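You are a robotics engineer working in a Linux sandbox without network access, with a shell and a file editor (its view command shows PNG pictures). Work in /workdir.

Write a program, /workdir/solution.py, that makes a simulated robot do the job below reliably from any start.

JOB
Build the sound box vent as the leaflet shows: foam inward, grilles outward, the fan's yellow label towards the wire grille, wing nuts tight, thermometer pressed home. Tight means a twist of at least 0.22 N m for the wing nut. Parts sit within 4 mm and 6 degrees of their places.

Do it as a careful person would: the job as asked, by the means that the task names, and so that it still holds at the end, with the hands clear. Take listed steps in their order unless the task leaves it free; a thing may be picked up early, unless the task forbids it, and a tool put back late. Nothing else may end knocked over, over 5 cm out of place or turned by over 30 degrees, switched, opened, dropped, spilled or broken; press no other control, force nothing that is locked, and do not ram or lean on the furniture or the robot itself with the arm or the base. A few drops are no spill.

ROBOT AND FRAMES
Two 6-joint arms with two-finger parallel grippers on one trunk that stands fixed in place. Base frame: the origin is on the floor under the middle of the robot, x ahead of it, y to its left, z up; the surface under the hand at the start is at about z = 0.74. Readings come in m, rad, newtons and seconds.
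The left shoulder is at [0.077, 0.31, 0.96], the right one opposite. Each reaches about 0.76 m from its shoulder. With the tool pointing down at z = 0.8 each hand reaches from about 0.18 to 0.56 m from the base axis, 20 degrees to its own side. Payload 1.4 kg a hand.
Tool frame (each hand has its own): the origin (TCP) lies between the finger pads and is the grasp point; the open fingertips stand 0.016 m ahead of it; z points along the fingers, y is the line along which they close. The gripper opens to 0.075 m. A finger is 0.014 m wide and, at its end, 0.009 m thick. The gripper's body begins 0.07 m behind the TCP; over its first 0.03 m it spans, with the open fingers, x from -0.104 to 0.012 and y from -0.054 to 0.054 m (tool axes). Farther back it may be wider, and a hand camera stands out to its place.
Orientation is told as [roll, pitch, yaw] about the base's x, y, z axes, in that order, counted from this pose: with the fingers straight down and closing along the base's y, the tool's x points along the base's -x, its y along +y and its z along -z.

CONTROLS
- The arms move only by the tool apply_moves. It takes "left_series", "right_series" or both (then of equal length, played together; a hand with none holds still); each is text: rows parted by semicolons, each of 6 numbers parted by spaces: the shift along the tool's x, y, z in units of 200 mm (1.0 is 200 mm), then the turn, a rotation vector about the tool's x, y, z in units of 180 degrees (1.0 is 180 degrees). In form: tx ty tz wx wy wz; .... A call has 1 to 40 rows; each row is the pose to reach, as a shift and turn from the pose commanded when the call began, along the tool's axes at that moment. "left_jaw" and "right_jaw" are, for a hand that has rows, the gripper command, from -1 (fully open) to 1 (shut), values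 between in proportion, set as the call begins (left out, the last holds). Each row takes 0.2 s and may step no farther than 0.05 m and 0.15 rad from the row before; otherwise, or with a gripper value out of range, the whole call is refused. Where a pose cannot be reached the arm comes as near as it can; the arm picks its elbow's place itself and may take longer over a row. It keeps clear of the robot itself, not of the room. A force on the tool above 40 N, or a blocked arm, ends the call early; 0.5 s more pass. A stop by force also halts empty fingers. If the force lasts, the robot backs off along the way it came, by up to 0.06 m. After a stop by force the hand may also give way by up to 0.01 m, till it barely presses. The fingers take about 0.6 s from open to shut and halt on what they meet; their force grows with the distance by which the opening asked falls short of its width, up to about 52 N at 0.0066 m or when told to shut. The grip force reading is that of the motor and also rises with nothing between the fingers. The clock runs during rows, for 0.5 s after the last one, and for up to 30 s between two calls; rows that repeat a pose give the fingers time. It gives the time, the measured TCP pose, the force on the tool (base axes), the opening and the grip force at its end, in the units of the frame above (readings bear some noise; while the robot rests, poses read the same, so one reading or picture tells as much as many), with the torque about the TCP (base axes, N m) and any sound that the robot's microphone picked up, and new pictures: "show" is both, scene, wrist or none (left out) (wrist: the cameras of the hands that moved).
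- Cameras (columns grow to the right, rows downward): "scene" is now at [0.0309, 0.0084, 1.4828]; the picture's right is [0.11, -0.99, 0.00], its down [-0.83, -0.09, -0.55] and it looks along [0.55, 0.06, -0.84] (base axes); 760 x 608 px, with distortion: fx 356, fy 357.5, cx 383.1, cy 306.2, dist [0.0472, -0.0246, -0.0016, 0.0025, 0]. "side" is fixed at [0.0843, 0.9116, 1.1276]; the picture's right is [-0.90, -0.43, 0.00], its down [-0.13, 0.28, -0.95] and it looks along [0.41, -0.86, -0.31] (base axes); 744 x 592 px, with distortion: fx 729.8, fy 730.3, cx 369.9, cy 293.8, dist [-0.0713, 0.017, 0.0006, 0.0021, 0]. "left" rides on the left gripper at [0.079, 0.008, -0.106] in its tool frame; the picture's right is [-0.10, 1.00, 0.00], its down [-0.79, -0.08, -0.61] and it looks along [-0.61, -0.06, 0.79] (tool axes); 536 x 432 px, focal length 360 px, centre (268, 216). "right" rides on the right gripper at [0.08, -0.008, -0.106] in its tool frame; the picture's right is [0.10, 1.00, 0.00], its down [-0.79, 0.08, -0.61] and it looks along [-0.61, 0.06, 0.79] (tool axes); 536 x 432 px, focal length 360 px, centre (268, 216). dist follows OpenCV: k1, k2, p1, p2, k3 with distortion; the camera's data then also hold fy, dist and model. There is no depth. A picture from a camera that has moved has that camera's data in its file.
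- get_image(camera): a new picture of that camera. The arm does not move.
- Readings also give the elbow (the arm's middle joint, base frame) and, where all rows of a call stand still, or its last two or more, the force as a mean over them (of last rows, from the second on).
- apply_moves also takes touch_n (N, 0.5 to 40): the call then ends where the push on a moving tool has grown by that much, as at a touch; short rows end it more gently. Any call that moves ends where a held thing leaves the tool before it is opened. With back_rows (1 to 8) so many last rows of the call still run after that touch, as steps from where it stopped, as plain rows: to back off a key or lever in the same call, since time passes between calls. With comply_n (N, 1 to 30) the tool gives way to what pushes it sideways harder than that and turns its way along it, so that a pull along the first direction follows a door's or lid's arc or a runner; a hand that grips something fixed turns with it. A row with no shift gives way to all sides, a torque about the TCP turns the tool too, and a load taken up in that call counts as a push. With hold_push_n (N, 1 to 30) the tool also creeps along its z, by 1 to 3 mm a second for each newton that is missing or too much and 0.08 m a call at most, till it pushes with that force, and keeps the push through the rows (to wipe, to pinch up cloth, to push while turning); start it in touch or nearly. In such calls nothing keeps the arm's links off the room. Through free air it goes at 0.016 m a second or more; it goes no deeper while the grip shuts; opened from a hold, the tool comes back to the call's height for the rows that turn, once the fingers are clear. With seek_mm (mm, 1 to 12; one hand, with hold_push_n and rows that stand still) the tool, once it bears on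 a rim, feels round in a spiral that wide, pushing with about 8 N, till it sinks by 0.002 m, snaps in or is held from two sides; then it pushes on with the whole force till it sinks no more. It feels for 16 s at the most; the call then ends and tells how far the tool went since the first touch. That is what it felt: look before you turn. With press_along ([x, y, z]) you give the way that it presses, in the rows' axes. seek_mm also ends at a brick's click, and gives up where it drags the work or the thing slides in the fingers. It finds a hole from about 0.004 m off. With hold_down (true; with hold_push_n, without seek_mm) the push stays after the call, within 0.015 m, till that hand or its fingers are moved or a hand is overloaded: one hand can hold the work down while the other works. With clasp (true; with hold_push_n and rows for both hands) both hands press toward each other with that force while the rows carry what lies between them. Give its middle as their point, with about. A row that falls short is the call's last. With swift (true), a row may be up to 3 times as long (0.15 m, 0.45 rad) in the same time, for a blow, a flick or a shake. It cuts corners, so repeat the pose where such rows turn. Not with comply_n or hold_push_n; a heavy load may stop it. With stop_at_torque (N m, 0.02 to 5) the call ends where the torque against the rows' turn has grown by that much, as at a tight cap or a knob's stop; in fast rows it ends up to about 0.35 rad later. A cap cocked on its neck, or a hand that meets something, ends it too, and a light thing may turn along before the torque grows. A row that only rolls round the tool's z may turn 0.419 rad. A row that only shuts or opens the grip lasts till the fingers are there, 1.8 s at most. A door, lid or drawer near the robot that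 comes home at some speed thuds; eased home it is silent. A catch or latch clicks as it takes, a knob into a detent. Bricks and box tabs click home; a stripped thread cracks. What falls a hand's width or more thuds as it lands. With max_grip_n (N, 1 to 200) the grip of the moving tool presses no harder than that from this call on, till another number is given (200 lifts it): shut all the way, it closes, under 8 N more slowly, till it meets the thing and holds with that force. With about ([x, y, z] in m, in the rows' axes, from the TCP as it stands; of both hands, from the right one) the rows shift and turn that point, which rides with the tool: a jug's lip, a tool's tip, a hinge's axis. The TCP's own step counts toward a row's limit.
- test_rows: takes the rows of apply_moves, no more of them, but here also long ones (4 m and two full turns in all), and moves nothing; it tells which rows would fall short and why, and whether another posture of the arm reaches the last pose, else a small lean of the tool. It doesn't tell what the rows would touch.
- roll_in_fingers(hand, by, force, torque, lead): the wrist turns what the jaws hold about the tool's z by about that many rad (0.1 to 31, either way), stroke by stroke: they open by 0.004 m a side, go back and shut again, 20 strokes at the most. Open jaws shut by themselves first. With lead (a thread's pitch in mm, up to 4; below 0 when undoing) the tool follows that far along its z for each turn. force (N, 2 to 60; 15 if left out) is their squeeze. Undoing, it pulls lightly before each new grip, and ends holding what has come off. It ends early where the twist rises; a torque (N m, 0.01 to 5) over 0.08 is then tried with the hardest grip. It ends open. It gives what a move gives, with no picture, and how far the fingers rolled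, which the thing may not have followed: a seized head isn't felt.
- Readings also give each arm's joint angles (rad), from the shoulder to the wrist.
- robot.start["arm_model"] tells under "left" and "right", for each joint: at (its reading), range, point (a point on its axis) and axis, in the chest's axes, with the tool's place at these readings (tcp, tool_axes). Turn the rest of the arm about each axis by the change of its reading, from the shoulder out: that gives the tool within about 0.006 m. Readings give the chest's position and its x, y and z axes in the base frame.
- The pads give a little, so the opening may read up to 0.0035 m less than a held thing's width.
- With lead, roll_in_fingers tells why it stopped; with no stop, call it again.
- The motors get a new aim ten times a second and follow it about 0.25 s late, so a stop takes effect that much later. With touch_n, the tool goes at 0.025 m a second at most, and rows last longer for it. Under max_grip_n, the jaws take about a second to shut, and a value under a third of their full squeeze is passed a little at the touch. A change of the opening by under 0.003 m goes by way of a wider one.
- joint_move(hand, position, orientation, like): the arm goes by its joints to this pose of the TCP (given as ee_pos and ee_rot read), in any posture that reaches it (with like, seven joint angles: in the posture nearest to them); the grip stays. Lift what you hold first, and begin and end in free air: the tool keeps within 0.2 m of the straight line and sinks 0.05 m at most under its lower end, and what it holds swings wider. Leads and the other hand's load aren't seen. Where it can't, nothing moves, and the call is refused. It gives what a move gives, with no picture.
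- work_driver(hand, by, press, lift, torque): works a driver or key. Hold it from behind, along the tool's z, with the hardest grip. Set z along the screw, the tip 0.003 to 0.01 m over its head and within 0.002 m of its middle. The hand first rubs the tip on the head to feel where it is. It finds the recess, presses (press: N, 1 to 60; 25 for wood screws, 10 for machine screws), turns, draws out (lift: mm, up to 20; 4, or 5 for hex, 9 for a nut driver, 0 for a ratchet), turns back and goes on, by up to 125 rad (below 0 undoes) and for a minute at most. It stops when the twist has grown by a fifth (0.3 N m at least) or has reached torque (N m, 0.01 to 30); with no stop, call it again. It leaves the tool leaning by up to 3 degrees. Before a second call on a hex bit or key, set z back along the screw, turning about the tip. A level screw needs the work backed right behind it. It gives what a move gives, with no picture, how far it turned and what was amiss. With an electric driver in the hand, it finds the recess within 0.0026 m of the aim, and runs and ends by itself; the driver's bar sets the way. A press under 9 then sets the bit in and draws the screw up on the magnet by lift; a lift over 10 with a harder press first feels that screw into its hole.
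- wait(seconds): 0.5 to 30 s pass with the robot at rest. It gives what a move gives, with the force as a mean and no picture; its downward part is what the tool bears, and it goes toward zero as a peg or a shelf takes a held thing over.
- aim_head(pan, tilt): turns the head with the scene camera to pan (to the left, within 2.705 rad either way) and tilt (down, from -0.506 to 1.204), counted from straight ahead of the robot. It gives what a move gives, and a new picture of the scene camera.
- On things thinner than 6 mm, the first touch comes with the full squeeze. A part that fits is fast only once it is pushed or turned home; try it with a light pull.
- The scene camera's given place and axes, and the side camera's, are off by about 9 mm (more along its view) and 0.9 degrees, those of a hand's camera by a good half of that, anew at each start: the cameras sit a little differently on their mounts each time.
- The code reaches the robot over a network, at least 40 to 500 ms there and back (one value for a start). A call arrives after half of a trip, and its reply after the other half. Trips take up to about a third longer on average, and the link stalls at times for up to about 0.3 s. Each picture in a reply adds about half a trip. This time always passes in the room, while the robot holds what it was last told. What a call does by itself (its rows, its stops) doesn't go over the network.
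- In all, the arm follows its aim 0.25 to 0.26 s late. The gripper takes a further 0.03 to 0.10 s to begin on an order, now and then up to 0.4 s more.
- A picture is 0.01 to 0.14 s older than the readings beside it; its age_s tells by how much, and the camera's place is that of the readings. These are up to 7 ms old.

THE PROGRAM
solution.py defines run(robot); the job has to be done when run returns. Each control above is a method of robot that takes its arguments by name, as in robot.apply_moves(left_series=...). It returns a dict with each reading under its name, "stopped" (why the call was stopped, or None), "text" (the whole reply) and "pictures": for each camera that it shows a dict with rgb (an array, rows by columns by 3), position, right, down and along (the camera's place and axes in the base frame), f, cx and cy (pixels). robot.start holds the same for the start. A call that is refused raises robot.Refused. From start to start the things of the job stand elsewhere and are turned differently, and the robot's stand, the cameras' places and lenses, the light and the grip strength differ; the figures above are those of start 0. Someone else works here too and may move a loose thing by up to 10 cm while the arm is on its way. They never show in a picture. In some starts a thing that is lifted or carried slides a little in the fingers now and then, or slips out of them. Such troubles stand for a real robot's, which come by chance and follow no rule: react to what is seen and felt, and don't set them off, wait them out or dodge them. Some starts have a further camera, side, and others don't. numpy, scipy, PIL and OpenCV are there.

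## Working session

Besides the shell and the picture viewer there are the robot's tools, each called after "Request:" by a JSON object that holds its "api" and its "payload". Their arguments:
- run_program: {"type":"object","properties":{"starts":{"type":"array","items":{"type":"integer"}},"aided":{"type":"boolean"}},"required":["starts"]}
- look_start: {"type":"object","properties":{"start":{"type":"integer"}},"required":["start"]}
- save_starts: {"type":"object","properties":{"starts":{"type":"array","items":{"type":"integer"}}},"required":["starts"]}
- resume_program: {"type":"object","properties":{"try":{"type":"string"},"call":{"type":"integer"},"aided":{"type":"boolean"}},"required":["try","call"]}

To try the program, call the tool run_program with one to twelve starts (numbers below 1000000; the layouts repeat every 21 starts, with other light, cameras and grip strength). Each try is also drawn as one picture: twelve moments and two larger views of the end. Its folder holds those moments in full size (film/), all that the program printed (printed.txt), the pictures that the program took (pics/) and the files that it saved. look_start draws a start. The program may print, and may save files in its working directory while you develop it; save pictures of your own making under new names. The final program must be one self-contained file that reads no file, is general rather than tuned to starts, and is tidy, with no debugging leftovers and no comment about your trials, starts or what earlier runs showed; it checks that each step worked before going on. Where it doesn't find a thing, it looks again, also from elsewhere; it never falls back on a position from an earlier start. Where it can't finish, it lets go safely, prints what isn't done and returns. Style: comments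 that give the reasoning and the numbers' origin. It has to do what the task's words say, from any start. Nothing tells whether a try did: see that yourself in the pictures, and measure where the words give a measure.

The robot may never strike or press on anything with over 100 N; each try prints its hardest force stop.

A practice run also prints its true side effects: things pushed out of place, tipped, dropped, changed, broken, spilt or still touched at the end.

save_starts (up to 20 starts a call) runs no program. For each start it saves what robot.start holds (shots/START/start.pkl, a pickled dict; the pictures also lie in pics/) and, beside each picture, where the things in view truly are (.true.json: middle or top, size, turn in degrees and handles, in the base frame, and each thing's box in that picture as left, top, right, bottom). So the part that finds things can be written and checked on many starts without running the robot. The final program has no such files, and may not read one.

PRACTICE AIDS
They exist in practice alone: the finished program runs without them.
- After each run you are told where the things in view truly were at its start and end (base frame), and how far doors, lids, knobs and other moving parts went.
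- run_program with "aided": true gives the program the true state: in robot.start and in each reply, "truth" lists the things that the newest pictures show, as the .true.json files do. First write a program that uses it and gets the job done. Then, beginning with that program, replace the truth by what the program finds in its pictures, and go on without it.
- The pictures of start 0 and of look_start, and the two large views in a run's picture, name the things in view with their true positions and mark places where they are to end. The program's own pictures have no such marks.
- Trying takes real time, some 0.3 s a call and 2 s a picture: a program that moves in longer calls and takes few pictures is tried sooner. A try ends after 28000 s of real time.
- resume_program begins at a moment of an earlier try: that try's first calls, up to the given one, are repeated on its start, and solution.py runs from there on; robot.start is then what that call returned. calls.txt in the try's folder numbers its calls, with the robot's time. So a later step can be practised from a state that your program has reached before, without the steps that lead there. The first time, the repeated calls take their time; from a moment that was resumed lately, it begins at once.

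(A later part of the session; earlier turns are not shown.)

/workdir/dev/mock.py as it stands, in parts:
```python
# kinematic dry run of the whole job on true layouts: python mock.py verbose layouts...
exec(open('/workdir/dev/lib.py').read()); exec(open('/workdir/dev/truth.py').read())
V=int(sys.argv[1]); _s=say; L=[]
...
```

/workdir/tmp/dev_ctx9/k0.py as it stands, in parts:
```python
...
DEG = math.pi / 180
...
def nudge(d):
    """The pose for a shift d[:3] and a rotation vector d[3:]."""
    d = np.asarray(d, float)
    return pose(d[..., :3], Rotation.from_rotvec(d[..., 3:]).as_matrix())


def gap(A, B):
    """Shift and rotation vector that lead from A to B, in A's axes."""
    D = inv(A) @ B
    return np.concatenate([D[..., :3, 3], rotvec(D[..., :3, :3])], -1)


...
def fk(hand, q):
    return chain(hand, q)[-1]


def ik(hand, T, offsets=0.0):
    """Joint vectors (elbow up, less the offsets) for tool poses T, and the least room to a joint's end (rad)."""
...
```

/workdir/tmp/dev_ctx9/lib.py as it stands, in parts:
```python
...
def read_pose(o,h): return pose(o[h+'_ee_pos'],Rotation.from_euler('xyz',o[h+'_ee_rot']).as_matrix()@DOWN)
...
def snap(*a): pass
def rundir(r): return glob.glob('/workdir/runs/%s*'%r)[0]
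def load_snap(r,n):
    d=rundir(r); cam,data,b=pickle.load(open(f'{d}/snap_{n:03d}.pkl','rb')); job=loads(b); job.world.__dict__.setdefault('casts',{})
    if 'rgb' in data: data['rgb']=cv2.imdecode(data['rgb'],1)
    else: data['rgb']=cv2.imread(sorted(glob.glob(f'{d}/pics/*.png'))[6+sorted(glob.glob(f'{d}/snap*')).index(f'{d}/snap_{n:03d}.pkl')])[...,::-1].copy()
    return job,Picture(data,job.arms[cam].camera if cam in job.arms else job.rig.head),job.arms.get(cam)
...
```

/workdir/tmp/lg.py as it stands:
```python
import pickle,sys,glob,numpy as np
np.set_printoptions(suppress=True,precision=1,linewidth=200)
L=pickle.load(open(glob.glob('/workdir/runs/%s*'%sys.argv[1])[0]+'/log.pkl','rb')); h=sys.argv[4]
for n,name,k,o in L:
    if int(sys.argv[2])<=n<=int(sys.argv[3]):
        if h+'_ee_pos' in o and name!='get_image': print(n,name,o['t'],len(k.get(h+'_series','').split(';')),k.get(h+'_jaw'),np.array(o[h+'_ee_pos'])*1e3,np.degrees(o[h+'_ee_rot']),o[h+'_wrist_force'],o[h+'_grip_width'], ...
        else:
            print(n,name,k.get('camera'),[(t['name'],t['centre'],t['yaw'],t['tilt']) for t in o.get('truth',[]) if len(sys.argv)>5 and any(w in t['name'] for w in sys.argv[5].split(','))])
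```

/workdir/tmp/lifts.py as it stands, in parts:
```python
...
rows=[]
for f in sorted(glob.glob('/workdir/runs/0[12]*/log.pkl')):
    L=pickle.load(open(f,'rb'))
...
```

View /workdir/tmp/a.png

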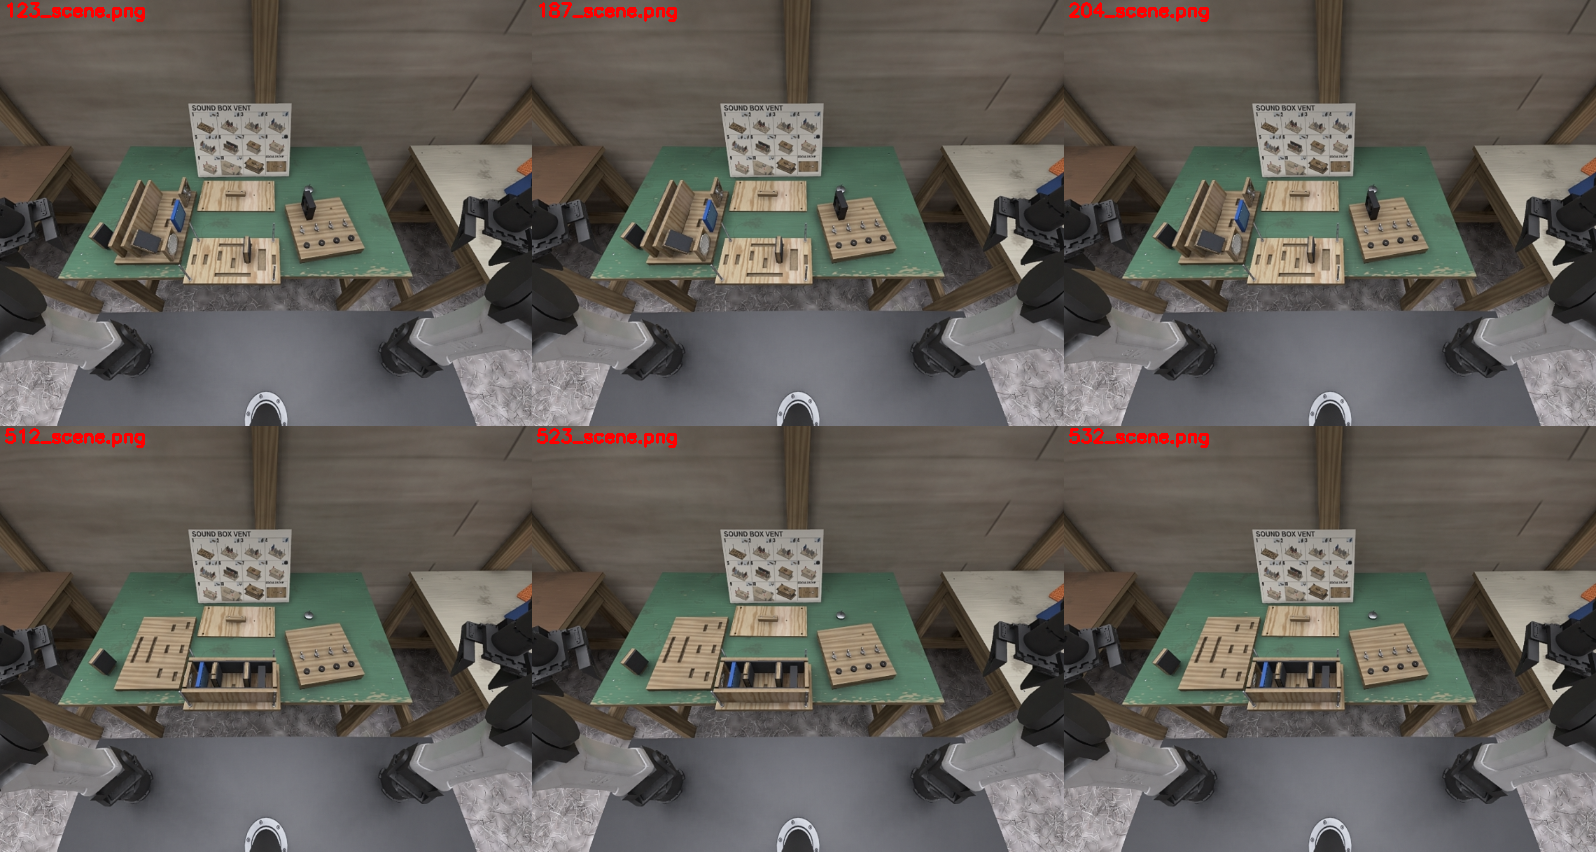

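```bash
cd /workdir; export OMP_NUM_THREADS=1 OPENBLAS_NUM_THREADS=1; python tmp/lg.py 029_start199 503 527 left | cut -c1-170; sed -n '/^class Arm/,/^class Rig/p' dev/k3.py
```

```text
503 get_image left []
504 apply_moves 1418.5 19 0.9466666666666667 [685.2 129.7 781.3] [-36.9   9.9  84.3] [1.0, -0.6, 1.4] 0.0014  []
505 get_image left []
506 apply_moves 1420.9 3 None [695.2 118.1 784.3] [-38.2  10.3  84.5] [-5.6, 1.6, 1.2] 0.0014  []
507 apply_moves 1422.2 3 None [695.2 120.9 779.3] [-38.2  10.4  85. ] [-2.0, 1.1, 1.3] 0.0014  []
508 apply_moves 1424.2 7 None [696.1 118.4 763.9] [-38.5  10.2  84.7] [-4.6, 1.2, 2.1] 0.0009  []
509 apply_moves 1427.8 14 None [613.9 116.7 762.3] [-40.9  10.7  85.1] [3.1, -1.0, -1.2] 0.0008  []
510 apply_moves 1428.7 1 None [614.9 116.8 762.2] [-41.   10.7  85.2] [0.5, -0.6, -0.2] 0.0009  []
511 apply_moves 1430.1 4 None [615.  117.6 782.6] [-41.   10.7  85.3] [3.3, -1.3, -1.5] 0.0012  []
512 apply_moves 1435.5 23 -1.0 [501.8 144.3 906. ] [ -0.3  -9.4 -20.5] [-0.7, 0.7, -1.3] 0.0751  []
513 get_image left []
514 apply_moves 1447.2 27 -0.21066666666666678 [596.7 120.6 796.6] [  3.8  22.8 104. ] [-3.9, -0.1, 0.5] 0.0456  []
515 get_image left []
516 apply_moves 1449.7 3 None [607.2 115.  785.9] [  5.1  22.5 105. ] [-1.3, 0.3, 0.8] 0.0456  []
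517 apply_moves 1450.8 2 None [607.6 114.1 797.3] [  3.4  23.1 104.3] [1.2, 0.3, -0.8] 0.0456  []
518 apply_moves 1452.4 5 None [600.  115.6 763.1] [  5.4  22.3 105. ] [-1.9, 0.8, 1.2] 0.0456  []
519 apply_moves 1453.5 2 None [604.1 115.3 768. ] [  3.6  23.1 104.3] [0.8, -0.2, 0.6] 0.0456  []
520 apply_moves 1454.6 2 None [605.1 115.  767.5] [  3.9  22.9 104.8] [-1.1, -0.2, 0.9] 0.0456  []
521 apply_moves 1455.8 2 1.0 [606.4 115.3 767.4] [  4.1  23.  105.2] [1.2, 0.2, 2.5] 0.0213  []
522 apply_moves 1457.3 4 None [593.7 120.1 762. ] [  8.   20.1 107. ] [0.8, -0.2, -3.6] 0.0213  []
523 apply_moves 1464.2 30 1.0 [373.2 106.3 932. ] [ 0.9 26.  88.9] [-0.4, 1.6, 5.5] 0.0213  []
524 get_image left []
525 apply_moves 1467.8 4 None [357.2 125.6 905.4] [ 7.2 29.4 91.7] [0.1, 0.0, -2.6] 0.0213  []
526 apply_moves 1473.1 1 None [356.5 125.3 905.8] [ 7.3 29.7 91.5] [-0.4, -0.3, -2.1] 0.0213  []
527 get_image right []
class Arm:
    def __init__(self, rig, name):
        self.rig, self.name, self.links, world = rig, name, [], rig.world
        for axis, error, shape in zip(JOINT_AXES, JOINT_ERROR, LINK_SHAPES):
            self.links.append(Node(world, "link", (self.links or [None])[-1], None, np.eye(6)[3 + axis] * error, shape))
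        self.hand = Node(world, "hand", self.links[-1], None, PLAY, HAND_SHAPE)
        self.fingers = [Node(world, "finger", self.hand, None, np.eye(6)[1] * 0.2 * MM, finger_shape(s)) for s in (1, -1)]
        self.camera = Node(world, "camera", self.hand, None, HAND_MOUNT, CAMERA_SHAPE)
        self.grasp = Node(world, "grasp", self.hand)
        start = rig.robot.start
        self.camera.read = inv(read_pose(start, name)) @ camera_pose(start["pictures"][name])
        self.q = ik(name, read_pose(start, name))[0]
        self.command = self.q.copy()
        self.lag = np.array([-FRICTION, FRICTION])
        self.held, self.jaw = None, OPENING
        self.update(start)

    def update(self, reply):
        q = ik(self.name, read_pose(reply, self.name))[0]
        moved = np.abs(q - self.q).max()
        self.hand.fade(math.exp(-moved / (50 * DEG)), PLAY)
        self.hand.loosen(JITTER * min(moved / (0.3 * DEG), 1))
        self.q, self.width = q, reply[self.name + "_grip_width"]
        self.force = np.array(reply[self.name + "_wrist_force"])
        for node, T in zip(self.links + [self.hand], arm_links(self.name, q)):
            node.read = T
        for node, side in zip(self.fingers, (1, -1)):
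            node.read = pose([0, side * self.width / 2, 0])

    @property
    def pose(self):
        return self.hand.pose

    @property
    def offsets(self):
        return np.array([rotvec(link.T[:3, :3])[axis] for link, axis in zip(self.links, JOINT_AXES)])

    def solve(self, T):
        """The joint readings at which the tool truly has the poses T, and the room left to the joints' ends."""
        return ik(self.name, T @ inv(self.hand.T), self.offsets)

    def parts(self, T, opening):
        """The hand's parts, as (poses, shape) pairs, with the tool at the poses T."""
        fingers = [(T @ flat_pose(0, side * opening / 2, 0, 0), shape) for side, shape in zip((1, -1), FINGER_BULK)]
        return [(T, HAND_SHAPE), (T @ self.camera.read, CAMERA_SHAPE), *fingers]

    def boxes(self, q, opening=None):
        """The boxes of the arm at a row of joint readings: as it is now, or empty with this opening."""
        links = chain(self.name, q + self.offsets)
        T = links[-1] @ self.hand.T
        placed = [(link, shape) for link, shape in zip(links, LINK_SHAPES) if shape]
        if opening is None:
            opening = max(self.width, self.jaw)
            if self.held:
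                placed.append((T @ inv(self.pose) @ self.held.pose, self.held.shape))
        return boxes(placed + self.parts(T, opening))

    def route(self, goal, obstacles, margin=0.025):
        """A joint path to the goal: straight up, along the straight joint line raised over whatever
        is in its way, and straight down. On a table higher is safer, so no search is needed."""
        line = np.linspace(self.q, goal, 3 + int(np.linalg.norm((goal - self.q) * LEVER) / 0.03))
        tools, layers, stuck = fk(self.name, line + self.offsets) @ self.hand.T, [line], False
        for height in np.arange(1, 19) * 0.015:
            q, room = self.solve(up(height) @ tools)
            # Where the tool cannot rise as it is turned, the shoulder alone lifts it on.
            stuck = stuck | (room < 0.005)
            layers.append(np.where(stuck[:, None], layers[-1] - np.eye(6)[1] * 0.015 / LEVER[1], q))
        layers = np.array(layers)
        room = clearance(self.boxes(layers.reshape(-1, 6)), obstacles, margin).reshape(len(layers), -1)
        # The other hand may be overhead; then the way must stay lower.
        for top in (19, 12, 7, 3, 1):
            least = np.minimum.accumulate(room[top - 1::-1])[::-1]
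            need = (least >= least[-1] - 0.001).argmax(0)
            if least[-1].min() > 0.006 and all(room[:need[k] + 1, k].min() > min(room[0, k] - 0.005, 0.003) for k in (0, -1)):
                break
        else:
            raise Trouble("no free way")
        n = np.arange(len(line))
        level = np.max([np.interp(n, [i, j], need[[i, j]], 0, 0) for i, j in itertools.combinations(n, 2)], 0)
        across = [[np.interp(level[k], range(len(layers)), joint) for joint in layers[:, k].T] for k in n]
        # The arm follows 0.25 s late, so it rests at the two corners not to cut them.
        return list(np.vstack([layers[need[0]:0:-2, 0][::-1], across[0 if need[0] else 1:], layers[need[-1]:0:-2, -1], line[-1:]]))

    def send(self, commands, jaw=None, **options):
        """Play joint commands as rows, split where a row would step too far."""
        path, limits = [self.command], np.array([0.04, 0.14]) * (3 if options.get("swift") else 1)
        for q in commands:
            for count in itertools.count(1):
                part = np.linspace(path[-1], q, count + 1)
                poses = fk(self.name, part)
                if (np.linalg.norm(gap(poses[:-1], poses[1:]).reshape(-1, 2, 3), axis=2) <= limits).all():
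                    break
            path += list(part[1:])
        if jaw is not None:
            self.jaw = jaw
            options[self.name + "_jaw"] = float(np.clip(1 - 2 * jaw / OPENING, -1, 1))
        for first in range(1, len(path), 40):
            part = np.array(path[first:first + 40])
            rows = gap(fk(self.name, self.command), fk(self.name, part)) / np.repeat([0.2, math.pi], 3)
            options[self.name + "_series"] = "; ".join(" ".join("%.6f" % v for v in row) for row in rows)
            reply = self.rig.call("apply_moves", **options)
            self.command = self.q.copy() if reply["stopped"] else part[-1]
            if reply["stopped"]:
                break
            if "out of reach" in reply["text"]:
                self.resync()
        return reply

    def follow(self, path, touching=False, **options):
        """Move the joints' readings along a path: each command runs ahead of its joint by the friction in the
        way it goes. In free air, that friction is learnt from where the joints come to rest. A tool that is
        `touching` stays behind its path, so each joint's way is then reckoned from where it stands."""
        commands, last, ahead, way = [], self.q, self.command - self.q, np.full(6, -1)
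        learn = options.pop("learn", not touching)
        for q in path:
            since = self.q if touching else last
            moves = np.abs(q - since) > 0.04 * DEG
            way, last = np.where(moves, q > since, way), np.where(moves, q, since)
            ahead = np.where(moves, self.lag[way, range(6)], ahead)
            commands.append(np.clip(last + ahead, Q_LOW + 0.002, Q_HIGH - 0.002))
        reply = self.send(commands, **options)
        if reply["stopped"] and (learn or "left the tool" in reply["stopped"]):
            raise Trouble(reply["stopped"])
        for j in np.flatnonzero((way >= 0) & learn):
            self.lag[way[j], j] += 0.4 * np.clip(self.command[j] - self.q[j] - self.lag[way[j], j], -0.6 * DEG, 0.6 * DEG)
        return reply

    def glide(self, *poses, step=0.012, **options):
        """Move the tool through these poses along straight lines."""
        path = [self.pose]
        for T in poses:
            way = gap(path[-1], T)
            count = 2 + int(max(np.linalg.norm(way[:3]) / step, np.linalg.norm(way[3:]) / 0.1))
            path += list(path[-1] @ nudge(np.linspace(0, 1, count + 1)[1:, None] * way))
        q, room = self.solve(np.array(path[1:]))
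        if room.min() < -0.03:
            raise Trouble("out of reach")
        return self.follow(list(q), **options)

    def lift(self, height, **options):
        """Raise the tool by that much, or as far as it can go."""
        q, room = self.solve(up(np.linspace(0, height, 3 + int(height / 0.012))[1:]) @ self.pose)
        if room[0] > -0.01:
            self.follow(list(q[np.minimum.accumulate(room) > -0.01]), **options)

    def home_in(self, T, within, point=(0, 0, 0), tries=5):
        """Glide to T, and go on correcting until a point that rides with the tool is that near its place."""
        for _ in range(tries):
            miss = gap(self.pose, T)
            if max(np.linalg.norm(miss[:3] + np.cross(miss[3:], point)), 0.06 * np.linalg.norm(miss[3:])) < within:
                break
            self.glide(T)

    def resync(self):
        """Make the command known again, after the robot could not reach it."""
        T = fk(self.name, self.q)
        self.command = self.q.copy()
        self.rig.call("joint_move", hand=self.name, position=T[:3, 3].tolist(),
                      orientation=Rotation.from_matrix(T[:3, :3] @ DOWN).as_euler("xyz").tolist())

    def relax(self):
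        """Stop pressing: command each joint into the middle of its friction."""
        self.send([self.q + self.lag.mean(0)])

    def set_jaw(self, opening, **options):
        return self.send([self.command] * 2, jaw=opening, **options)


class Rig:
```

```bash
cd /workdir; sed -n '1,/^class Arm/p' dev/k3.py; sed -n '/^class Rig/,$p' dev/k3.py; cat dev/k5.py
```

```text
# ---------------------------------------------------------------------------------------------
# Keeping clear: boxes against boxes.

def boxes(placed):
    """The poses and half sizes of all boxes of these (poses, shape) pairs."""
    return (np.concatenate([T[..., None, :, :] @ shape.frames for T, shape in placed], -3),
            np.vstack([shape.halves for _, shape in placed]))


def clearance(movers, obstacles, cap=0.04):
    """For each of a row of poses of the moving boxes, their distance from the obstacles, up to `cap`
    (by separating axes, so never overstated; below zero where they overlap)."""
    (frames, half), (back, size) = movers, (inv(obstacles[0]), obstacles[1])
    local = frames[..., :3, 3] @ back[:, :3, :3].reshape(-1, 3).T + back[:, :3, 3].ravel()
    beyond = np.maximum(np.abs(local) - size.ravel(), 0) ** 2
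    reach = (np.linalg.norm(half, axis=1)[:, None] + cap) ** 2
    row, mover, other = np.nonzero(beyond[..., 0::3] + beyond[..., 1::3] + beyond[..., 2::3] < reach)
    D = back[other] @ frames[row, mover]
    R = D[:, :3, :3]
    own, fixed = np.swapaxes(R, 1, 2), np.broadcast_to(np.eye(3), R.shape)
    axes = unit(np.concatenate([fixed, own, np.cross(fixed[:, :, None], own[:, None]).reshape(-1, 9, 3)], 1) + 1e-9)
    apart = np.abs(axes @ D[:, :3, 3:]) - np.abs(axes) @ size[other][..., None] - np.abs(axes @ R) @ half[mover][..., None]
    result = np.full(len(frames), cap)
    np.minimum.at(result, row, apart.max((1, 2), initial=-1))
    return result


# ---------------------------------------------------------------------------------------------
# The arms: where they truly are, and how to bring them to a pose in spite of friction.

OPENING = 0.075
# A finger's cross-sections as the hand's camera shows them: height, front, back, inner and outer face (mm).
FINGER = [(15.6, 8.3, -4.2, 0, 0.6), (9.3, 6.1, -11.1, 0, 4.1), (-9.6, 6.6, -27.2, 0.6, 6.7),
          (-49.9, 6.8, -61, 3.1, 23.2)]


def finger_shape(side):
    rings = [np.array([[f, side * i, z], [b, side * i, z], [f, side * o, z], [b, side * (i + o) / 2, z]])
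             for z, f, b, i, o in FINGER]
    return Shape(*[(DARK, np.vstack(pair)) for pair in zip(rings, rings[1:])],
                 box(OTHER, (-88, 10), (2 * side, 27 * side), (-69, -48)))


def finger_bulk(side):
    """The same outline in steps, and at least as thick as the description has the finger's end."""
    return Shape(*[box(OTHER, (back, 8), (0, side * thick), z) for z, back, thick in (
        ((13, 16), -5, 8), ((8, 13), -11, 8), ((1, 8), -18, 8), ((-10, 1), -27, 8), ((-23, -10), -38, 12), ((-36, -23), -50, 18),
        ((-49, -36), -61, 23), ((-69, -49), -88, 27))])


FINGER_BULK = [finger_bulk(1), finger_bulk(-1)]
HAND_SHAPE = Shape(box(OTHER, (-104, 12), 112, (-100, -66)), rod(OTHER, 66, (-200, -100), (-44, 0), sides=8))
LINK_SHAPES = [None, Shape(box(OTHER, 70, 70, (40, 220)), box(OTHER, 110, 110, (220, 300))), Shape(box(OTHER, (-40, 280), 84, (-45, 55))),
               Shape(box(OTHER, (-40, 100), 72, (-110, 30))), None, None]
CAMERA_SHAPE = Shape(box(OTHER, 34, 34, (-32, -2)), box(OTHER, 14, (0, 75), (-70, -20)))
# What each joint's reading may be off by, and how far it rests short of its command (degrees).
JOINT_ERROR = np.array([1.6, 0.7, 0.7, 2.5, 2.2, 4.0]) * DEG
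FRICTION = np.array([0.33, 1.25, 0.85, 0.65, 0.65, 0.75]) * DEG
PLAY, JITTER = spread(3.5, 3, 0.6, 0.7), spread(0.6, 0.5, 0.12, 0.16)
HAND_MOUNT = np.array([3 * MM, 3 * MM, 6.5 * MM, 0.3 * DEG, 0.3 * DEG, 0.3 * DEG])
# About how far the hand and its load travel for a radian of each joint (m).
LEVER = np.array([0.45, 0.45, 0.35, 0.28, 0.22, 0.14])


class Trouble(Exception):
    """A step did not work; whoever catches this looks again and tries anew."""


def camera_pose(data):
    u, _, v = np.linalg.svd(np.stack([data["right"], data["down"], data["along"]], 1))
    return pose(data["position"], u @ v)


def read_pose(reply, hand):
    return pose(reply[hand + "_ee_pos"], Rotation.from_euler("xyz", reply[hand + "_ee_rot"]).as_matrix() @ DOWN)


class Arm:
class Rig:
    """The robot and the belief about it and the room."""

    def __init__(self, robot):
        self.robot, self.world = robot, World()
        self.head = Node(self.world, "camera", None, None, 1.8 * HAND_MOUNT)
        self.arms = {name: Arm(self, name) for name in SIDE}

    def call(self, control, **arguments):
        reply = getattr(self.robot, control)(**arguments)
        if "left_ee_pos" in reply:
            for arm in self.arms.values():
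                arm.update(reply)
        return reply

    def picture(self, camera):
        data = self.call("get_image", camera=camera)["pictures"][camera]
        if camera in self.arms:
            return Picture(data, self.arms[camera].camera)
        self.head.read = camera_pose(data)
        return Picture(data, self.head)


# ---------------------------------------------------------------------------------------------
# Choosing grips, hands and places to regrip.

X, Y, Z = np.eye(3)
# The corners of a fingertip, in the tool's axes (mm).
TIP = np.array([[8.3, 0, 15.6], [-4.2, 0, 15.6], [-11.1, 0, 9.3]])
Grip = collections.namedtuple("Grip", "pose width cost skew", defaults=[0.0])


def pinch(point, across, toward, depth=0.0):
    """The tool's pose (from mm) closing along `across`, the fingers pointing along `toward`,
    with the point that far ahead of the TCP."""
    return pose((point - depth * toward) * MM, np.stack([np.cross(across, toward), across, toward], -1))


def slant(degrees, way=X):
    """Straight down, leant towards a level direction."""
    return way * math.sin(degrees * DEG) - Z * math.cos(degrees * DEG)


def tip_pinch(across, tilt, above=1.5):
    """A pinch of a small thing that stands on its origin, the fingertips that far (mm) above its base."""
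    T = pinch(np.zeros(3), across, slant(tilt, np.cross(Z, across)))
    tips = carry(T, TIP * MM)
    return pose(-tips[:2].mean(0) * [1, 1, 0] + (above * MM - tips[:, 2].min()) * Z) @ T


def heading(degrees):
    return turn(2, degrees * DEG) @ X


@functools.cache
def grips(kind, dragging=False):
    """The ways to hold a thing, in its own axes, as arrays. The cost says how little a way is liked."""
    low, high = SHAPES[kind].corners.min(0) / MM, SHAPES[kind].corners.max(0) / MM
    ways = []
    for flip, tilt in itertools.product((1, -1), range(-80, 81, 8)):
        lean = (tilt / 45) ** 2
        if kind in SEATS:
            # By an edge, deep enough for the whole pad (it ends 10 mm behind the TCP): the top, or else an end or the foot.
            y, width, end = (low[1] + high[1]) / 2, high[1] - low[1], high[0] - 11
            for x in range(-96, 97, 12) if kind == "wall" else (-end, 0, end):
                ways.append((pinch(np.array([x, y, high[2] - 12]), flip * Y, slant(tilt)), width, lean + abs(x) / (150 if kind == "wall" else 80)))
            if abs(tilt) <= 48 and tilt % 16 == 0:
                for x, z, a in [(side * end, z, -90 * side) for side in (1, -1) for z in (13, 43)] + [(0, 10, 180)]:
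                    ways.append((pinch(np.array([x, y, z]), flip * Y, slant(a + tilt)), width, lean + 1))
        if kind == "lid" and not dragging and abs(tilt) <= 48:
            ways += [(pinch(np.array([-3, 0, z]), flip * Y, slant(tilt)), 20.4, lean + (z - 28) / 5) for z in (28, 32)]
        if abs(tilt) > 40:
            continue
        if kind == "baffle":
            # Across its width, which is the only way when it lies flat.
            for z, side in itertools.product((43, 72), (-88, 0, 88)):
                ways.append((pinch(z * Z, flip * X, slant(side + tilt, Y), 8), 60, 1.5))
        if kind in ("filter", "louvre", "grille"):
            # Lying flat, these are narrow enough for the fingers only across the tab.
            ways += [(pinch(-8 * Z, flip * X, slant(side + tilt, Y), 11), 36, 2.5) for side in (-88, 88)]
        if kind == "floor":
            # By the web between a wall's slot and the board's edge.
            ways += [(pinch(y * Y + 9 * Z, flip * Y, slant(tilt)), 22.1, lean) for y in (-74, 74)]
        if kind == "lid" and dragging:
            # Leaning across the handle, one fingertip at its foot and the other over its far edge.
            for roll in range(-39, 40, 3):
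                R = turn(0, roll * DEG)
                width = 20.4 * R[1, 1] + 19 * abs(R[2, 1])
                tips = np.array([-3, 0, 10]) - np.sign(roll) * (10.2 * Y - width / 2 * R @ Y)
                ways.append((pinch(tips, flip * R @ Y, R @ slant(tilt), 15), width, 3 * lean + abs(roll) / 15))
        if kind == "buffer":
            ways += [(tip_pinch(flip * heading(a), tilt), 22, lean) for a in range(0, 180, 20)]
        if kind == "nut":
            # By the hub, the wings standing out between the fingers, and high enough to clear the buffer in the end.
            ways.append((tip_pinch(flip * Y, tilt, 3), 14, 3 * lean))
        if kind == "thermometer":
            for a in range(0, 180, 30):
                across = flip * heading(a)
                for side in (0, 88, 180, -88):
                    toward = slant(side + tilt, np.cross(Z, across))
                    ways += [(pinch(5.6 * Z, across, toward, depth), 39.5, lean / 4 + depth / 20) for depth in (4, 10)]
                    # The stem will do to fetch it by.
                    ways += [(pinch(-17 * Z, across, toward, 10), 4.9, 1.5)] * (side != 0 and tilt % 16 == 0)
                # Or the dial between face and back, the fingertips stopping short of the stem.
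                if tilt % 16 == 0:
                    ways += [(pinch(5.6 * Z + 13 * across, face * Z, -turn(2, tilt * DEG) @ across, 9), 11.3, 1) for face in (1, -1)]
    poses, widths, costs = map(np.array, zip(*ways))
    return Grip(poses, widths * MM, costs)


class Seat:
    """A place for a thing: a pose on a parent; how deep the thing sinks in after its first touch; how far
    aside (along its y) it comes down; and how far (rad) the hand must be able to turn it there."""

    def __init__(self, parent, T, depth=0.0, aside=0.0, twist=0.0, cost=0.0):
        self.parent, self.T, self.depth, self.aside, self.twist, self.cost = parent, T, depth, aside, twist, cost

    @property
    def pose(self):
        return self.parent.pose @ self.T


def opening_for(width, skew=0.0):
    return np.minimum(width + 0.014 + 0.04 * np.abs(np.sin(skew)), OPENING)


def skewed(thing, T, angle):
    """Tool poses turned on the spot: about the vertical, or about the lid's handle, since the lid has room only to tilt."""
    axis = thing.pose[:3, 0] if thing.name == "lid" else Z
    return pose(T[..., :3, 3], Rotation.from_rotvec(angle * axis).as_matrix() @ T[..., :3, :3])


def hover(shape, T, obstacles):
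    """How far a thing must rise from T to be 12 mm above whatever stands within 20 mm of it."""
    heights = np.arange(0.012, 0.2, 0.004)
    room = clearance(boxes([(up(heights) @ T, shape)]), obstacles, 0.02)
    return next((h for k, h in enumerate(heights) if (room[k:] >= np.minimum(0.02, 0.0115 + heights[k:] - h)).all()), 0.2)


def rise(thing, T, tool):
    """How far the tool must rise for its fingertips to be 15 mm above the thing at T (the floor's studs aside)."""
    corners = thing.shape.corners[:8 if thing.name == "floor" else None]
    return np.maximum(carry(T, corners)[..., 2].max(-1)[..., None] + 0.031 - tool[..., 2, 3], 0.02)


def strain(room):
    """The cost of a posture by the room (rad) it leaves to the joints' ends, which corrections will need."""
    safe = np.maximum(room, 0.01)
    return np.where(room > 0.01, (0.035 / safe) ** 2 + 0.02 / safe, np.inf)


class Planner:
    """Finds the hand, the grip and the stops on the way that bring a thing to one of its goals."""

    def __init__(self, room, thing, holder=None, dragging=False, variety=0.0):
        self.room, self.thing, self.holder, self.dragging = room, thing, holder, dragging
        self.arms, self.around = list(room.rig.arms.values()), room.obstacles([thing])
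        ways = grips(thing.name, dragging)
        ways = ways.pose, ways.width, ways.cost + variety * room.world.random.uniform(size=len(ways.cost))
        if holder:
            ways = (np.concatenate([[v], rest]) for v, rest in zip((inv(thing.pose) @ holder.pose, holder.width, 0), ways))
        self.ways, self.skews = Grip(*ways), {}

    def widen(self):
        """For a thing that lies awkwardly, add the best few of many grips that are strewn about the usual ones."""
        usual, random, count = self.ways, self.room.world.random, 12000
        k = random.integers(len(usual.cost), size=count)
        poses = usual.pose[k] @ nudge(random.uniform(-1, 1, (count, 6)) * [0.012, 0, 0.01, 0, 9 * DEG, 0])
        # The thing must have its full width between the pads at a point 8 mm from their ends.
        pads = poses[:, :3, 3] + 0.0075 * poses[:, :3, 2] + np.array([[[1]], [[-1]]]) * poses[:, :3, 1] * (usual.width[k, None] / 2 - 0.001)
        tools = self.thing.pose @ poses
        near = np.max([arm.solve(skewed(self.thing, tools, a))[1] for arm in self.arms for a in (-0.4, 0, 0.4)], 0) > 0.01
        ok = np.flatnonzero((self.thing.shape.distance(pads) < 0).all(0) & near & (tools[:, 2, 2] < 0))[:500]
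        self.ways = Grip(poses[ok], usual.width[k[ok]], np.minimum(usual.cost[k[ok]], 2) + 2)
        cost = np.min([self.costs(arm, None, True) for arm in self.arms], 0) if len(ok) else np.zeros(0)
        best = np.argsort(cost)[:min(60, np.isfinite(cost).sum())]
        self.ways = Grip(*(np.concatenate([old, new[best]]) for old, new in zip(usual[:3], self.ways)))
        return self

    def grip(self, number, arm=None):
        return Grip(*(v[number] for v in self.ways[:3]), self.skews[arm][number] if arm in self.skews else 0.0)

    def costs(self, arm, seat, exact):
        """The cost of each grip at a seat (None: where the thing is), by reach and (exact) by clearance.
        A thing that stands free may be taken askew, since the closing pads turn it square."""
        if seat or self.thing.parent or self.dragging or self.thing.name == "buffer":
            return self.square_costs(arm, seat, exact)
        angles = np.array([0, 12, -12, 24, -24, 36, -36][:3 if abs(self.thing.pose[2, 2]) < 0.9 else None]) * DEG / (1 + 2 * (self.thing.name == "lid"))
        cost = np.array([self.square_costs(arm, None, exact, a) + 5 * abs(a) + 0.7 * bool(a) for a in angles])
        self.skews[arm] = angles[cost.argmin(0)]
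        return cost.min(0)

    def square_costs(self, arm, seat, exact, skew=0.0):
        thing, ways = self.thing, self.ways
        present = (np.arange(len(ways.cost)) == 0) & bool(self.holder)
        if self.holder and not seat:
            return np.where(present & (arm is self.holder), 0, np.inf)
        place = seat.pose if seat else thing.pose
        tools = skewed(thing, place @ ways.pose, skew)
        lift = rise(thing, place, tools)
        (low, room), (high, more) = arm.solve(tools), arm.solve(up(lift) @ tools)
        room, fine = np.minimum(room, more), 0.0
        if exact and not self.dragging:
            # Clear of all around it: a must on the way down to a seat, and welcome on the way up.
            top, more = arm.solve(up(np.maximum(lift, hover(thing.shape, place, self.around))) @ tools)
            high = np.where(more[:, None] > 0.01, top, high)
            room, fine = (np.minimum(room, more), 0.0) if seat else (room, 2.0 * (more <= 0.01))
        if seat and seat.depth:
            # A leaning hand aims less well, and its camera sees less of the place.
            fine += 25 * (1 + tools[:, 2, 2]) ** 2
        if seat and seat.twist:
            turned = place @ pose(R=turn(2, np.linspace(0, seat.twist, 7)))[:, None] @ ways.pose
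            room = np.minimum(room, arm.solve(turned)[1].min(0))
        cost = np.where((tools[:, 2, 2] < 0.1) & ~(present & (arm is not self.holder)), strain(room) + fine, np.inf)
        ok = np.flatnonzero(np.isfinite(cost))
        if exact and len(ok):
            opening = opening_for(ways.width[ok], skew)
            spare = np.min([clearance(arm.boxes(q[ok], opening), self.around, 0.02) for q in (low, (low + high) / 2, high)], 0)
            if not self.dragging:
                own = clearance(arm.boxes(low[ok], opening), boxes([(place, thing.shape)]), 0.02)
                spare = np.where((own > 0.001 * bool(skew)) | present[ok], spare, -1)
            if skew and thing.name != "lid":
                swung = clearance(boxes([(np.vstack([[place], tools[ok] @ inv(ways.pose[ok])]) + up(0.006) - up(0), thing.shape)]), self.around)
                spare = np.where(swung[1:] > min(swung[0] - 0.004, 0.002), spare, -1)
            cost[ok] += np.where(spare > 0, 0.003 / (np.abs(spare) + 0.001), np.inf)
        return cost

    def leg(self, goals, rests=(), dearest=1e3):
        """The first leg (arm, grip, seat) of the cheapest way, putting the thing down on the rests to regrip
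        where need be. Clearance, which takes long, is reckoned only for the places that the best way uses."""
        seats = [None, *goals, *rests]
        fees = np.array([np.inf] + [seat.cost for seat in seats[1:]])
        # Until it is reckoned, clearance is taken to cost as much as a gap of 2 mm.
        cost = np.array([[self.costs(arm, seat, False) + 1 for seat in seats] for arm in self.arms])
        checked = set()
        while True:
            to_go = np.where(np.arange(len(seats)) <= len(goals), 0, np.inf)
            for _ in range(3):
                arriving = cost + (to_go + fees)[:, None]
                total = cost + (arriving.min(1) + self.ways.cost + 2)[:, None]
                to_go = np.minimum(to_go, total.min((0, 2)))
            if total[:, 0].min() > dearest:
                return None
            legs, at = [], 0
            while not 0 < at <= len(goals):
                a, g = np.unravel_index(total[:, at].argmin(), total[:, at].shape)
                legs.append((a, g, at, at := arriving[a, :, g].argmin()))
            unchecked = {(a, p) for a, _, *ends in legs for p in ends} - checked
            if not unchecked:
                a, g, _, p = legs[0]
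                say("  plan", self.thing.name, [(self.arms[a].name, self.ways.pose[g, :3, 3] * 1e3, self.ways.pose[g, :3, 2], seats[p].parent.name + "%.0f,%.0f,%.0f" % (*seats[p].pose[:2, 3] * 1e3, yaw_of(seats[p].pose) / DEG)) for a, g, _, p in legs], total[:, 0].min(), len(checked), self.grip(g, self.arms[a]).skew / DEG)
                return self.arms[a], self.grip(g, self.arms[a]), seats[p]
            for a, p in unchecked:
                cost[a, p] = self.costs(self.arms[a], seats[p], True)
            checked |= unchecked

    def meeting(self, goals):
        """A hand-over on the way to a goal: the giver and its grip, the taker and its grip, and the thing's pose in the air."""
        arms, ways, random = self.arms, self.ways, self.room.world.random
        first = np.array([self.costs(arm, None, True) for arm in arms]) + ways.cost
        last = np.min([[self.costs(arm, seat, True) for arm in arms] for seat in goals], 0) + ways.cost
        pairs = []
        for a, g in np.argwhere(first < np.sort(first.ravel())[min(60, first.size - 1)]):
            h = np.flatnonzero(np.isfinite(last[1 - a]))
            giving = boxes(arms[a].parts(ways.pose[g], opening_for(ways.width[g])))
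            spare = np.min([clearance(boxes(arms[1 - a].parts(ways.pose[h] @ up(-back), opening_for(ways.width[h]))), giving, 0.02)
                            for back in (0, 0.02)], 0)
            pairs += [(first[a, g] + last[1 - a, k] + 0.01 / s, a, g, k) for k, s in zip(h, spare) if s > 0.003]
        airs = pose(random.uniform([0.27, -0.15, 0.9], [0.45, 0.15, 1.1], (6000, 3)), Rotation.random(6000, random).as_matrix())
        for _, a, g, h in sorted(pairs)[:40]:
            (q, room), (p, more) = [arm.solve(airs @ ways.pose[k] @ up(np.array([[0], [-0.06]]))) for arm, k in ((arms[a], g), (arms[1 - a], h))]
            room = np.minimum(room, more).min(0)
            for k in np.argsort(-room)[:12]:
                giving, taking = arms[a].boxes(q[:1, k], ways.width[g]), arms[1 - a].boxes(p[:, k], opening_for(ways.width[h]))
                if room[k] > 0.15 and min(clearance(both, self.around).min() for both in (giving, taking)) > 0.03 \
                        and (clearance(taking, (giving[0][0], giving[1])) > [0.002, 0.025]).all():
                    say("  meeting", arms[a].name, ways.pose[g, :3, 1:3].T, ways.pose[h, :3, 1:3].T, airs[k, :3, 3] * 1e3, room[k], q[0, k] / DEG, p[0, k] / DEG)
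                    return arms[a], self.grip(g, arms[a]), arms[1 - a], self.grip(h), airs[k]
        return None
```

```bash
cd /workdir; export OMP_NUM_THREADS=1 OPENBLAS_NUM_THREADS=1; grep -n "def load_snap" -A12 dev/lib.py | cut -c1-220; cat > tmp/cmd.py <<'E'
exec(open('/workdir/dev/lib.py').read())
run,s,n2,h=sys.argv[1],int(sys.argv[2]),int(sys.argv[3]),sys.argv[4]
job,pic,arm=load_snap(run,s); arm=job.arms[h]
np.set_printoptions(precision=2)
print('lag',arm.lag/DEG,'\noffsets',arm.offsets/DEG, 'hand', gap(np.eye(4),arm.hand.T)[:3]*1e3)
L=pickle.load(open(glob.glob('/workdir/runs/%s*'%run)[0]+'/log.pkl','rb'))
C=fk(h,arm.command); q0=arm.q
print(s,'q',arm.q/DEG,'cmd-q',(arm.command-arm.q)/DEG)
for n,name,k,o in L:
    if s<n<=n2 and h+'_series' in k:
        r=np.array(k[h+'_series'].split(';')[-1].split(),float)*np.repeat([.2,np.pi],3)
        C=C@nudge(r); q=ik(h,read_pose(o,h))[0]; c=ik(h,C)[0]
        print(n,'dq',(q-q0)/DEG,'cmd-q',(c-q)/DEG,'cmd xyz',C[:3,3]*1e3,'read',np.array(o[h+'_ee_pos'])*1e3); q0=q
        if o['stopped']: C=fk(h,q)
E
python tmp/cmd.py 029_start199 515 526 left; python tmp/cmd.py 029_start199 458 464 left; sed -n '/^def ik/,/^def [a-z]*(/p' dev/k0.py; grep -n "Q_LOW" dev/k0.py
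```

```text
66:def load_snap(r,n):
67-    d=rundir(r); cam,data,b=pickle.load(open(f'{d}/snap_{n:03d}.pkl','rb')); job=loads(b); job.world.__dict__.setdefault('casts',{})
68-    if 'rgb' in data: data['rgb']=cv2.imdecode(data['rgb'],1)
69-    else: data['rgb']=cv2.imread(sorted(glob.glob(f'{d}/pics/*.png'))[6+sorted(glob.glob(f'{d}/snap*')).index(f'{d}/snap_{n:03d}.pkl')])[...,::-1].copy()
70-    return job,Picture(data,job.arms[cam].camera if cam in job.arms else job.rig.head),job.arms.get(cam)
71-def load_state(r,n):
72-    job=loads(pickle.load(open(f'{rundir(r)}/state_{n:03d}.pkl','rb'))[1]); job.world.__dict__.setdefault('casts',{}); return job
73-def refresh(job):
74-    for n in job.world.nodes:
75-        if n.shape is not None and n.name not in SHAPES and n.shape.material.max()>=10 and not hasattr(n.shape,'ok'):
76-            n.shape.ok=1
77-            if n.name in('link','hand','camera','finger') and n.shape.material.max()==10: n.shape.material=np.where(n.shape.material==10,OTHER,n.shape.material)
78-    return job
lag [[-0.34 -1.22  0.34 -1.38 -0.3  -0.68]
 [ 0.28  0.9   1.53  0.41  0.54  0.58]] 
offsets [-0.81 -1.64  1.98 -6.18  0.44  1.27] hand [-5.71 12.31  0.27]
515 q [ -8.17  71.86  40.09  62.77 -22.52 112.45] cmd-q [ 0.39  0.74  2.04 -1.42 -0.37  0.66]
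516 dq [ -0.41  12.75 -23.46  11.55  -0.13   1.02] cmd-q [-0.4  -1.55  5.53 -1.7   0.72  0.64] cmd xyz [597.81 114.39 773.02] read [607.2 115.  785.9]
517 dq [-0.11 -7.45 12.76 -7.    0.1   0.02] cmd-q [-0.31 -0.51  2.85 -1.13  0.65  0.62] cmd xyz [601.76 113.68 787.29] read [607.6 114.1 797.3]
518 dq [ 0.04  2.1   3.25 -3.31 -0.   -0.07] cmd-q [ 0.29 -0.09  3.7  -2.22  0.65 -0.67] cmd xyz [592.85 120.93 746.04] read [600.  115.6 763.1]
519 dq [ 0.06 -1.83  2.89 -2.84 -0.1  -0.12] cmd-q [ 0.23  0.07  1.58 -0.13  0.75 -0.55] cmd xyz [598.09 120.16 758.3 ] read [604.1 115.3 768. ]
520 dq [-0.05  0.74 -1.46  0.84  0.1   0.49] cmd-q [0.28 0.55 2.   0.52 0.65 0.2 ] cmd xyz [593.9  121.12 751.02] read [605.1 115.  767.5]
521 dq [ 0.07  0.78 -1.53  0.81 -0.11  0.28] cmd-q [ 0.21 -0.23  3.53 -0.29  0.76 -0.08] cmd xyz [593.9  121.12 751.02] read [606.4 115.3 767.4]
522 dq [-0.    1.69 -3.21  5.81  1.13  0.38] cmd-q [ 0.21 -4.29  1.39 -1.   -0.37 -0.46] cmd xyz [605.31 119.44 796.83] read [593.7 120.1 762. ]
523 dq [ -5.76 -67.01  79.45 -16.48  -3.97 -10.17] cmd-q [-0.29  2.18  1.04  2.8   0.8  -1.04] cmd xyz [355.69 110.8  912.67] read [373.2 106.3 932. ]
525 dq [ 4.5   2.87  4.71 -0.52 -4.64 -5.09] cmd-q [ 0.43  0.21  0.45  0.57 -3.23 -1.19] cmd xyz [352.34 122.   909.64] read [357.2 125.6 905.4]
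lag [[ 0.03 -1.24 -1.1  -0.95 -0.77 -0.94]
 [ 0.47  0.91  0.57  0.86  0.41  0.44]] 
offsets [-0.79 -1.77  2.05 -6.22  0.44  1.24] hand [-2.83 10.16 -0.27]
458 q [-12.74  70.3   42.88  46.48   5.19  99.72] cmd-q [ 0.01  0.92  0.7  -1.41  0.37  0.4 ]
459 dq [ -0.65   8.91 -17.67   8.02   0.31   0.69] cmd-q [-0.36  2.17 -2.99  2.28  0.66  0.54] cmd xyz [659.18 127.48 773.21] read [663.3 128.5 782. ]
460 dq [-0.03 -1.97  2.73 -1.68  0.35  0.05] cmd-q [-0.44 -0.59  1.51 -0.87  0.28  0.47] cmd xyz [663.53 125.14 787.58] read [665.2 128.8 789. ]
461 dq [-0.03  0.49  3.53 -3.08 -0.57  0.04] cmd-q [-0.53  2.32  0.91 -1.47 -0.44  0.43] cmd xyz [652.4  122.63 740.74] read [660.5 127.8 767.8]
462 dq [-0.17  1.41 -8.25  8.71 -0.04 -0.01] cmd-q [-0.36 -0.9  -0.41  0.59 -0.4   0.44] cmd xyz [655.73 121.8  799.83] read [655.1 127.1 788.6]
463 dq [  -1.94  -29.3    35.41   -2.19   -9.18 -109.53] cmd-q [-0.16 -1.46 -3.22  0.77 -0.66 -1.14] cmd xyz [547.14 157.11 894.01] read [535.2 163.  866.3]
464 dq [ 57.93 -48.59  35.33  22.3    1.91  -4.44] cmd-q [ 0.16  0.32 -0.99  2.27  1.12 -0.82] cmd xyz [ 240.93  477.17 1021.24] read [ 248.2  477.6 1017.7]
def ik(hand, T, offsets=0.0):
    """Joint vectors (elbow up, less the offsets) for tool poses T, and the least room to a joint's end (rad)."""
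    R = T[..., :3, :3]
    w = T[..., :3, 3] - R @ TCP_OFFSET - arm_root(hand)
    az = np.arctan2(w[..., 1], w[..., 0])
    M = turn(2, -az) @ R @ DOWN
    tilt = np.arctan2(M[..., 0, 2], M[..., 2, 2])
    roll = -np.arcsin(np.clip(M[..., 1, 2], -1, 1))
    spin = np.arctan2(M[..., 1, 0], M[..., 1, 1])
    r = np.hypot(w[..., 0], w[..., 1]) - 0.02 + WRIST * np.sin(tilt)
    h = w[..., 2] + WRIST * np.cos(tilt)
    c = (r * r + h * h - UPPER ** 2 - FORE ** 2) / (2 * UPPER * FORE)
    fold = np.arccos(np.clip(c, -1, 1))
    q2 = np.arctan2(r, h) - np.arctan2(FORE * np.sin(fold), UPPER + FORE * np.cos(fold))
    q3 = fold + FORE_BEND
    q = np.stack([az, q2, q3, tilt - q2 - q3 + math.pi, roll, spin], -1) - offsets
    room = np.minimum(q - Q_LOW, Q_HIGH - q)
    # Near full stretch the elbow's angle says little, so the length to spare counts, at a lever of 0.25 m.
    room[..., 2] = np.minimum((UPPER + FORE - 0.001 - np.hypot(r, h)) / 0.25, Q_HIGH[2] - q3)
    return q, room.min(-1)
93:Q_LOW = np.array([-2.5, -1.535, FORE_BEND + 0.05, -1.535, -1.535, -2.059])
137:    room = np.minimum(q - Q_LOW, Q_HIGH - q)
```

```bash
cd /workdir; export OMP_NUM_THREADS=1 OPENBLAS_NUM_THREADS=1; sed -n 78,116p dev/k0.py; python - <<'E'
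exec(open('/workdir/dev/lib.py').read())
np.set_printoptions(precision=2)
L=pickle.load(open('/workdir/runs/029_start199/log.pkl','rb'))
for n,name,k,o in L:
    if (457<=n<=464 or 514<=n<=523) and 'left_series' in k:
        print(n,np.degrees(o['left_joint angles']),ik('left',read_pose(o,'left'))[0]/DEG, [l for l in o['text'].split('\n') if ':' not in l or 'row' in l or 'short' in l])
E
```

```text
def wrap(a, period=2 * math.pi):
    return (a + period / 2) % period - period / 2


def tool_pose(p, pitch=0.0, yaw=0.0, roll=0.0):
    return pose(p, turn(2, yaw) @ turn(1, pitch) @ turn(0, roll) @ DOWN)


# Links and joint ranges as robot.start["arm_model"] gives them. The joint vector used here is
# (azimuth, shoulder, elbow, wrist pitch, wrist roll, tool spin), with the same signs for both arms.
UPPER, FORE, FORE_BEND = 0.264, math.hypot(0.245, 0.06), math.atan2(0.06, 0.245)
WRIST, TCP_OFFSET = 0.074, np.array([0.044, 0.0, 0.1663])
JOINT_AXES = [2, 1, 1, 1, 0, 2]
Q_LOW = np.array([-2.5, -1.535, FORE_BEND + 0.05, -1.535, -1.535, -2.059])
Q_HIGH = np.array([2.5, 2.059, 3.054, 1.535, 1.535, 2.059])


def arm_root(hand):
    return np.array([0.06, 0.3 * SIDE[hand], 0.96])


def arm_links(hand, q):
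    """Each link's pose on the one before it, and the tool's on the last, for joint vectors q."""
    q = np.asarray(q, float)
    return [pose(arm_root(hand), turn(2, q[..., 0])),
            pose([0.02, 0, 0], turn(1, q[..., 1])),
            pose([0, 0, UPPER], turn(1, q[..., 2] - math.pi / 2 - FORE_BEND)),
            pose([FORE, 0, 0], turn(1, q[..., 3] - math.pi / 2 + FORE_BEND)),
            pose([0, 0, -WRIST], turn(0, q[..., 4])),
            pose([0, 0, 0], turn(2, q[..., 5])),
            pose(DOWN @ TCP_OFFSET, DOWN)]


def chain(hand, q):
    return list(itertools.accumulate(arm_links(hand, q), np.matmul))


457 [12.72 70.42  0.   42.69 46.58 95.23 99.81] [-12.74  70.3   42.88  46.48   5.19  99.72] []
459 [ 13.41  79.41   0.    24.92  54.6   95.51 100.38] [-13.39  79.21  25.21  54.5    5.5  100.4 ] []
460 [ 13.41  77.29   0.    27.79  52.88  95.8  100.5 ] [-13.42  77.24  27.94  52.82   5.85 100.46] []
461 [ 13.52  77.41   0.    32.09  49.27  95.28 100.5 ] [-13.45  77.73  31.47  49.74   5.28 100.5 ] []
462 [ 13.58  79.3    0.    22.92  58.73  95.23 100.5 ] [-13.62  79.13  23.22  58.45   5.24 100.49] []
463 [15.58 49.79  0.   58.73 56.21 86.17 -9.  ] [-15.56  49.83  58.63  56.27  -3.94  -9.04] ['stopped in row 20 (left hand): the arm was blocked; the commanded pose is now the measured one']
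464 [-42.4    1.32   0.    93.91  78.61  88.01 -13.41] [ 42.38   1.24  93.96  78.57  -2.03 -13.47] []
514 [  8.19  71.91   0.    39.99  62.91  67.49 112.47] [ -8.17  71.86  40.09  62.77 -22.52 112.45] []
516 [  8.59  84.4    0.    17.02  74.08  67.38 113.5 ] [ -8.58  84.61  16.64  74.32 -22.65 113.48] []
517 [  8.71  77.12   0.    29.51  67.21  67.38 113.5 ] [ -8.69  77.16  29.4   67.32 -22.55 113.5 ] []
518 [  8.71  79.3    0.    32.6   64.    67.49 113.39] [ -8.65  79.26  32.65  64.01 -22.55 113.43] []
519 [  8.59  77.29   0.    35.92  60.91  67.38 113.39] [ -8.59  77.43  35.54  61.17 -22.65 113.31] []
520 [  8.59  78.21   0.    33.98  62.11  67.38 113.79] [ -8.65  78.18  34.08  62.01 -22.55 113.79] []
521 [  8.59  78.78   0.    32.77  62.68  67.38 114.08] [ -8.58  78.96  32.55  62.83 -22.66 114.07] []
522 [  8.59  80.67   0.    29.22  68.7   68.53 114.42] [ -8.58  80.65  29.34  68.64 -21.53 114.45] []
523 [ 14.38  13.69   0.   108.8   52.08  64.52 104.28] [-14.34  13.64 108.79  52.16 -25.5  104.28] []
```

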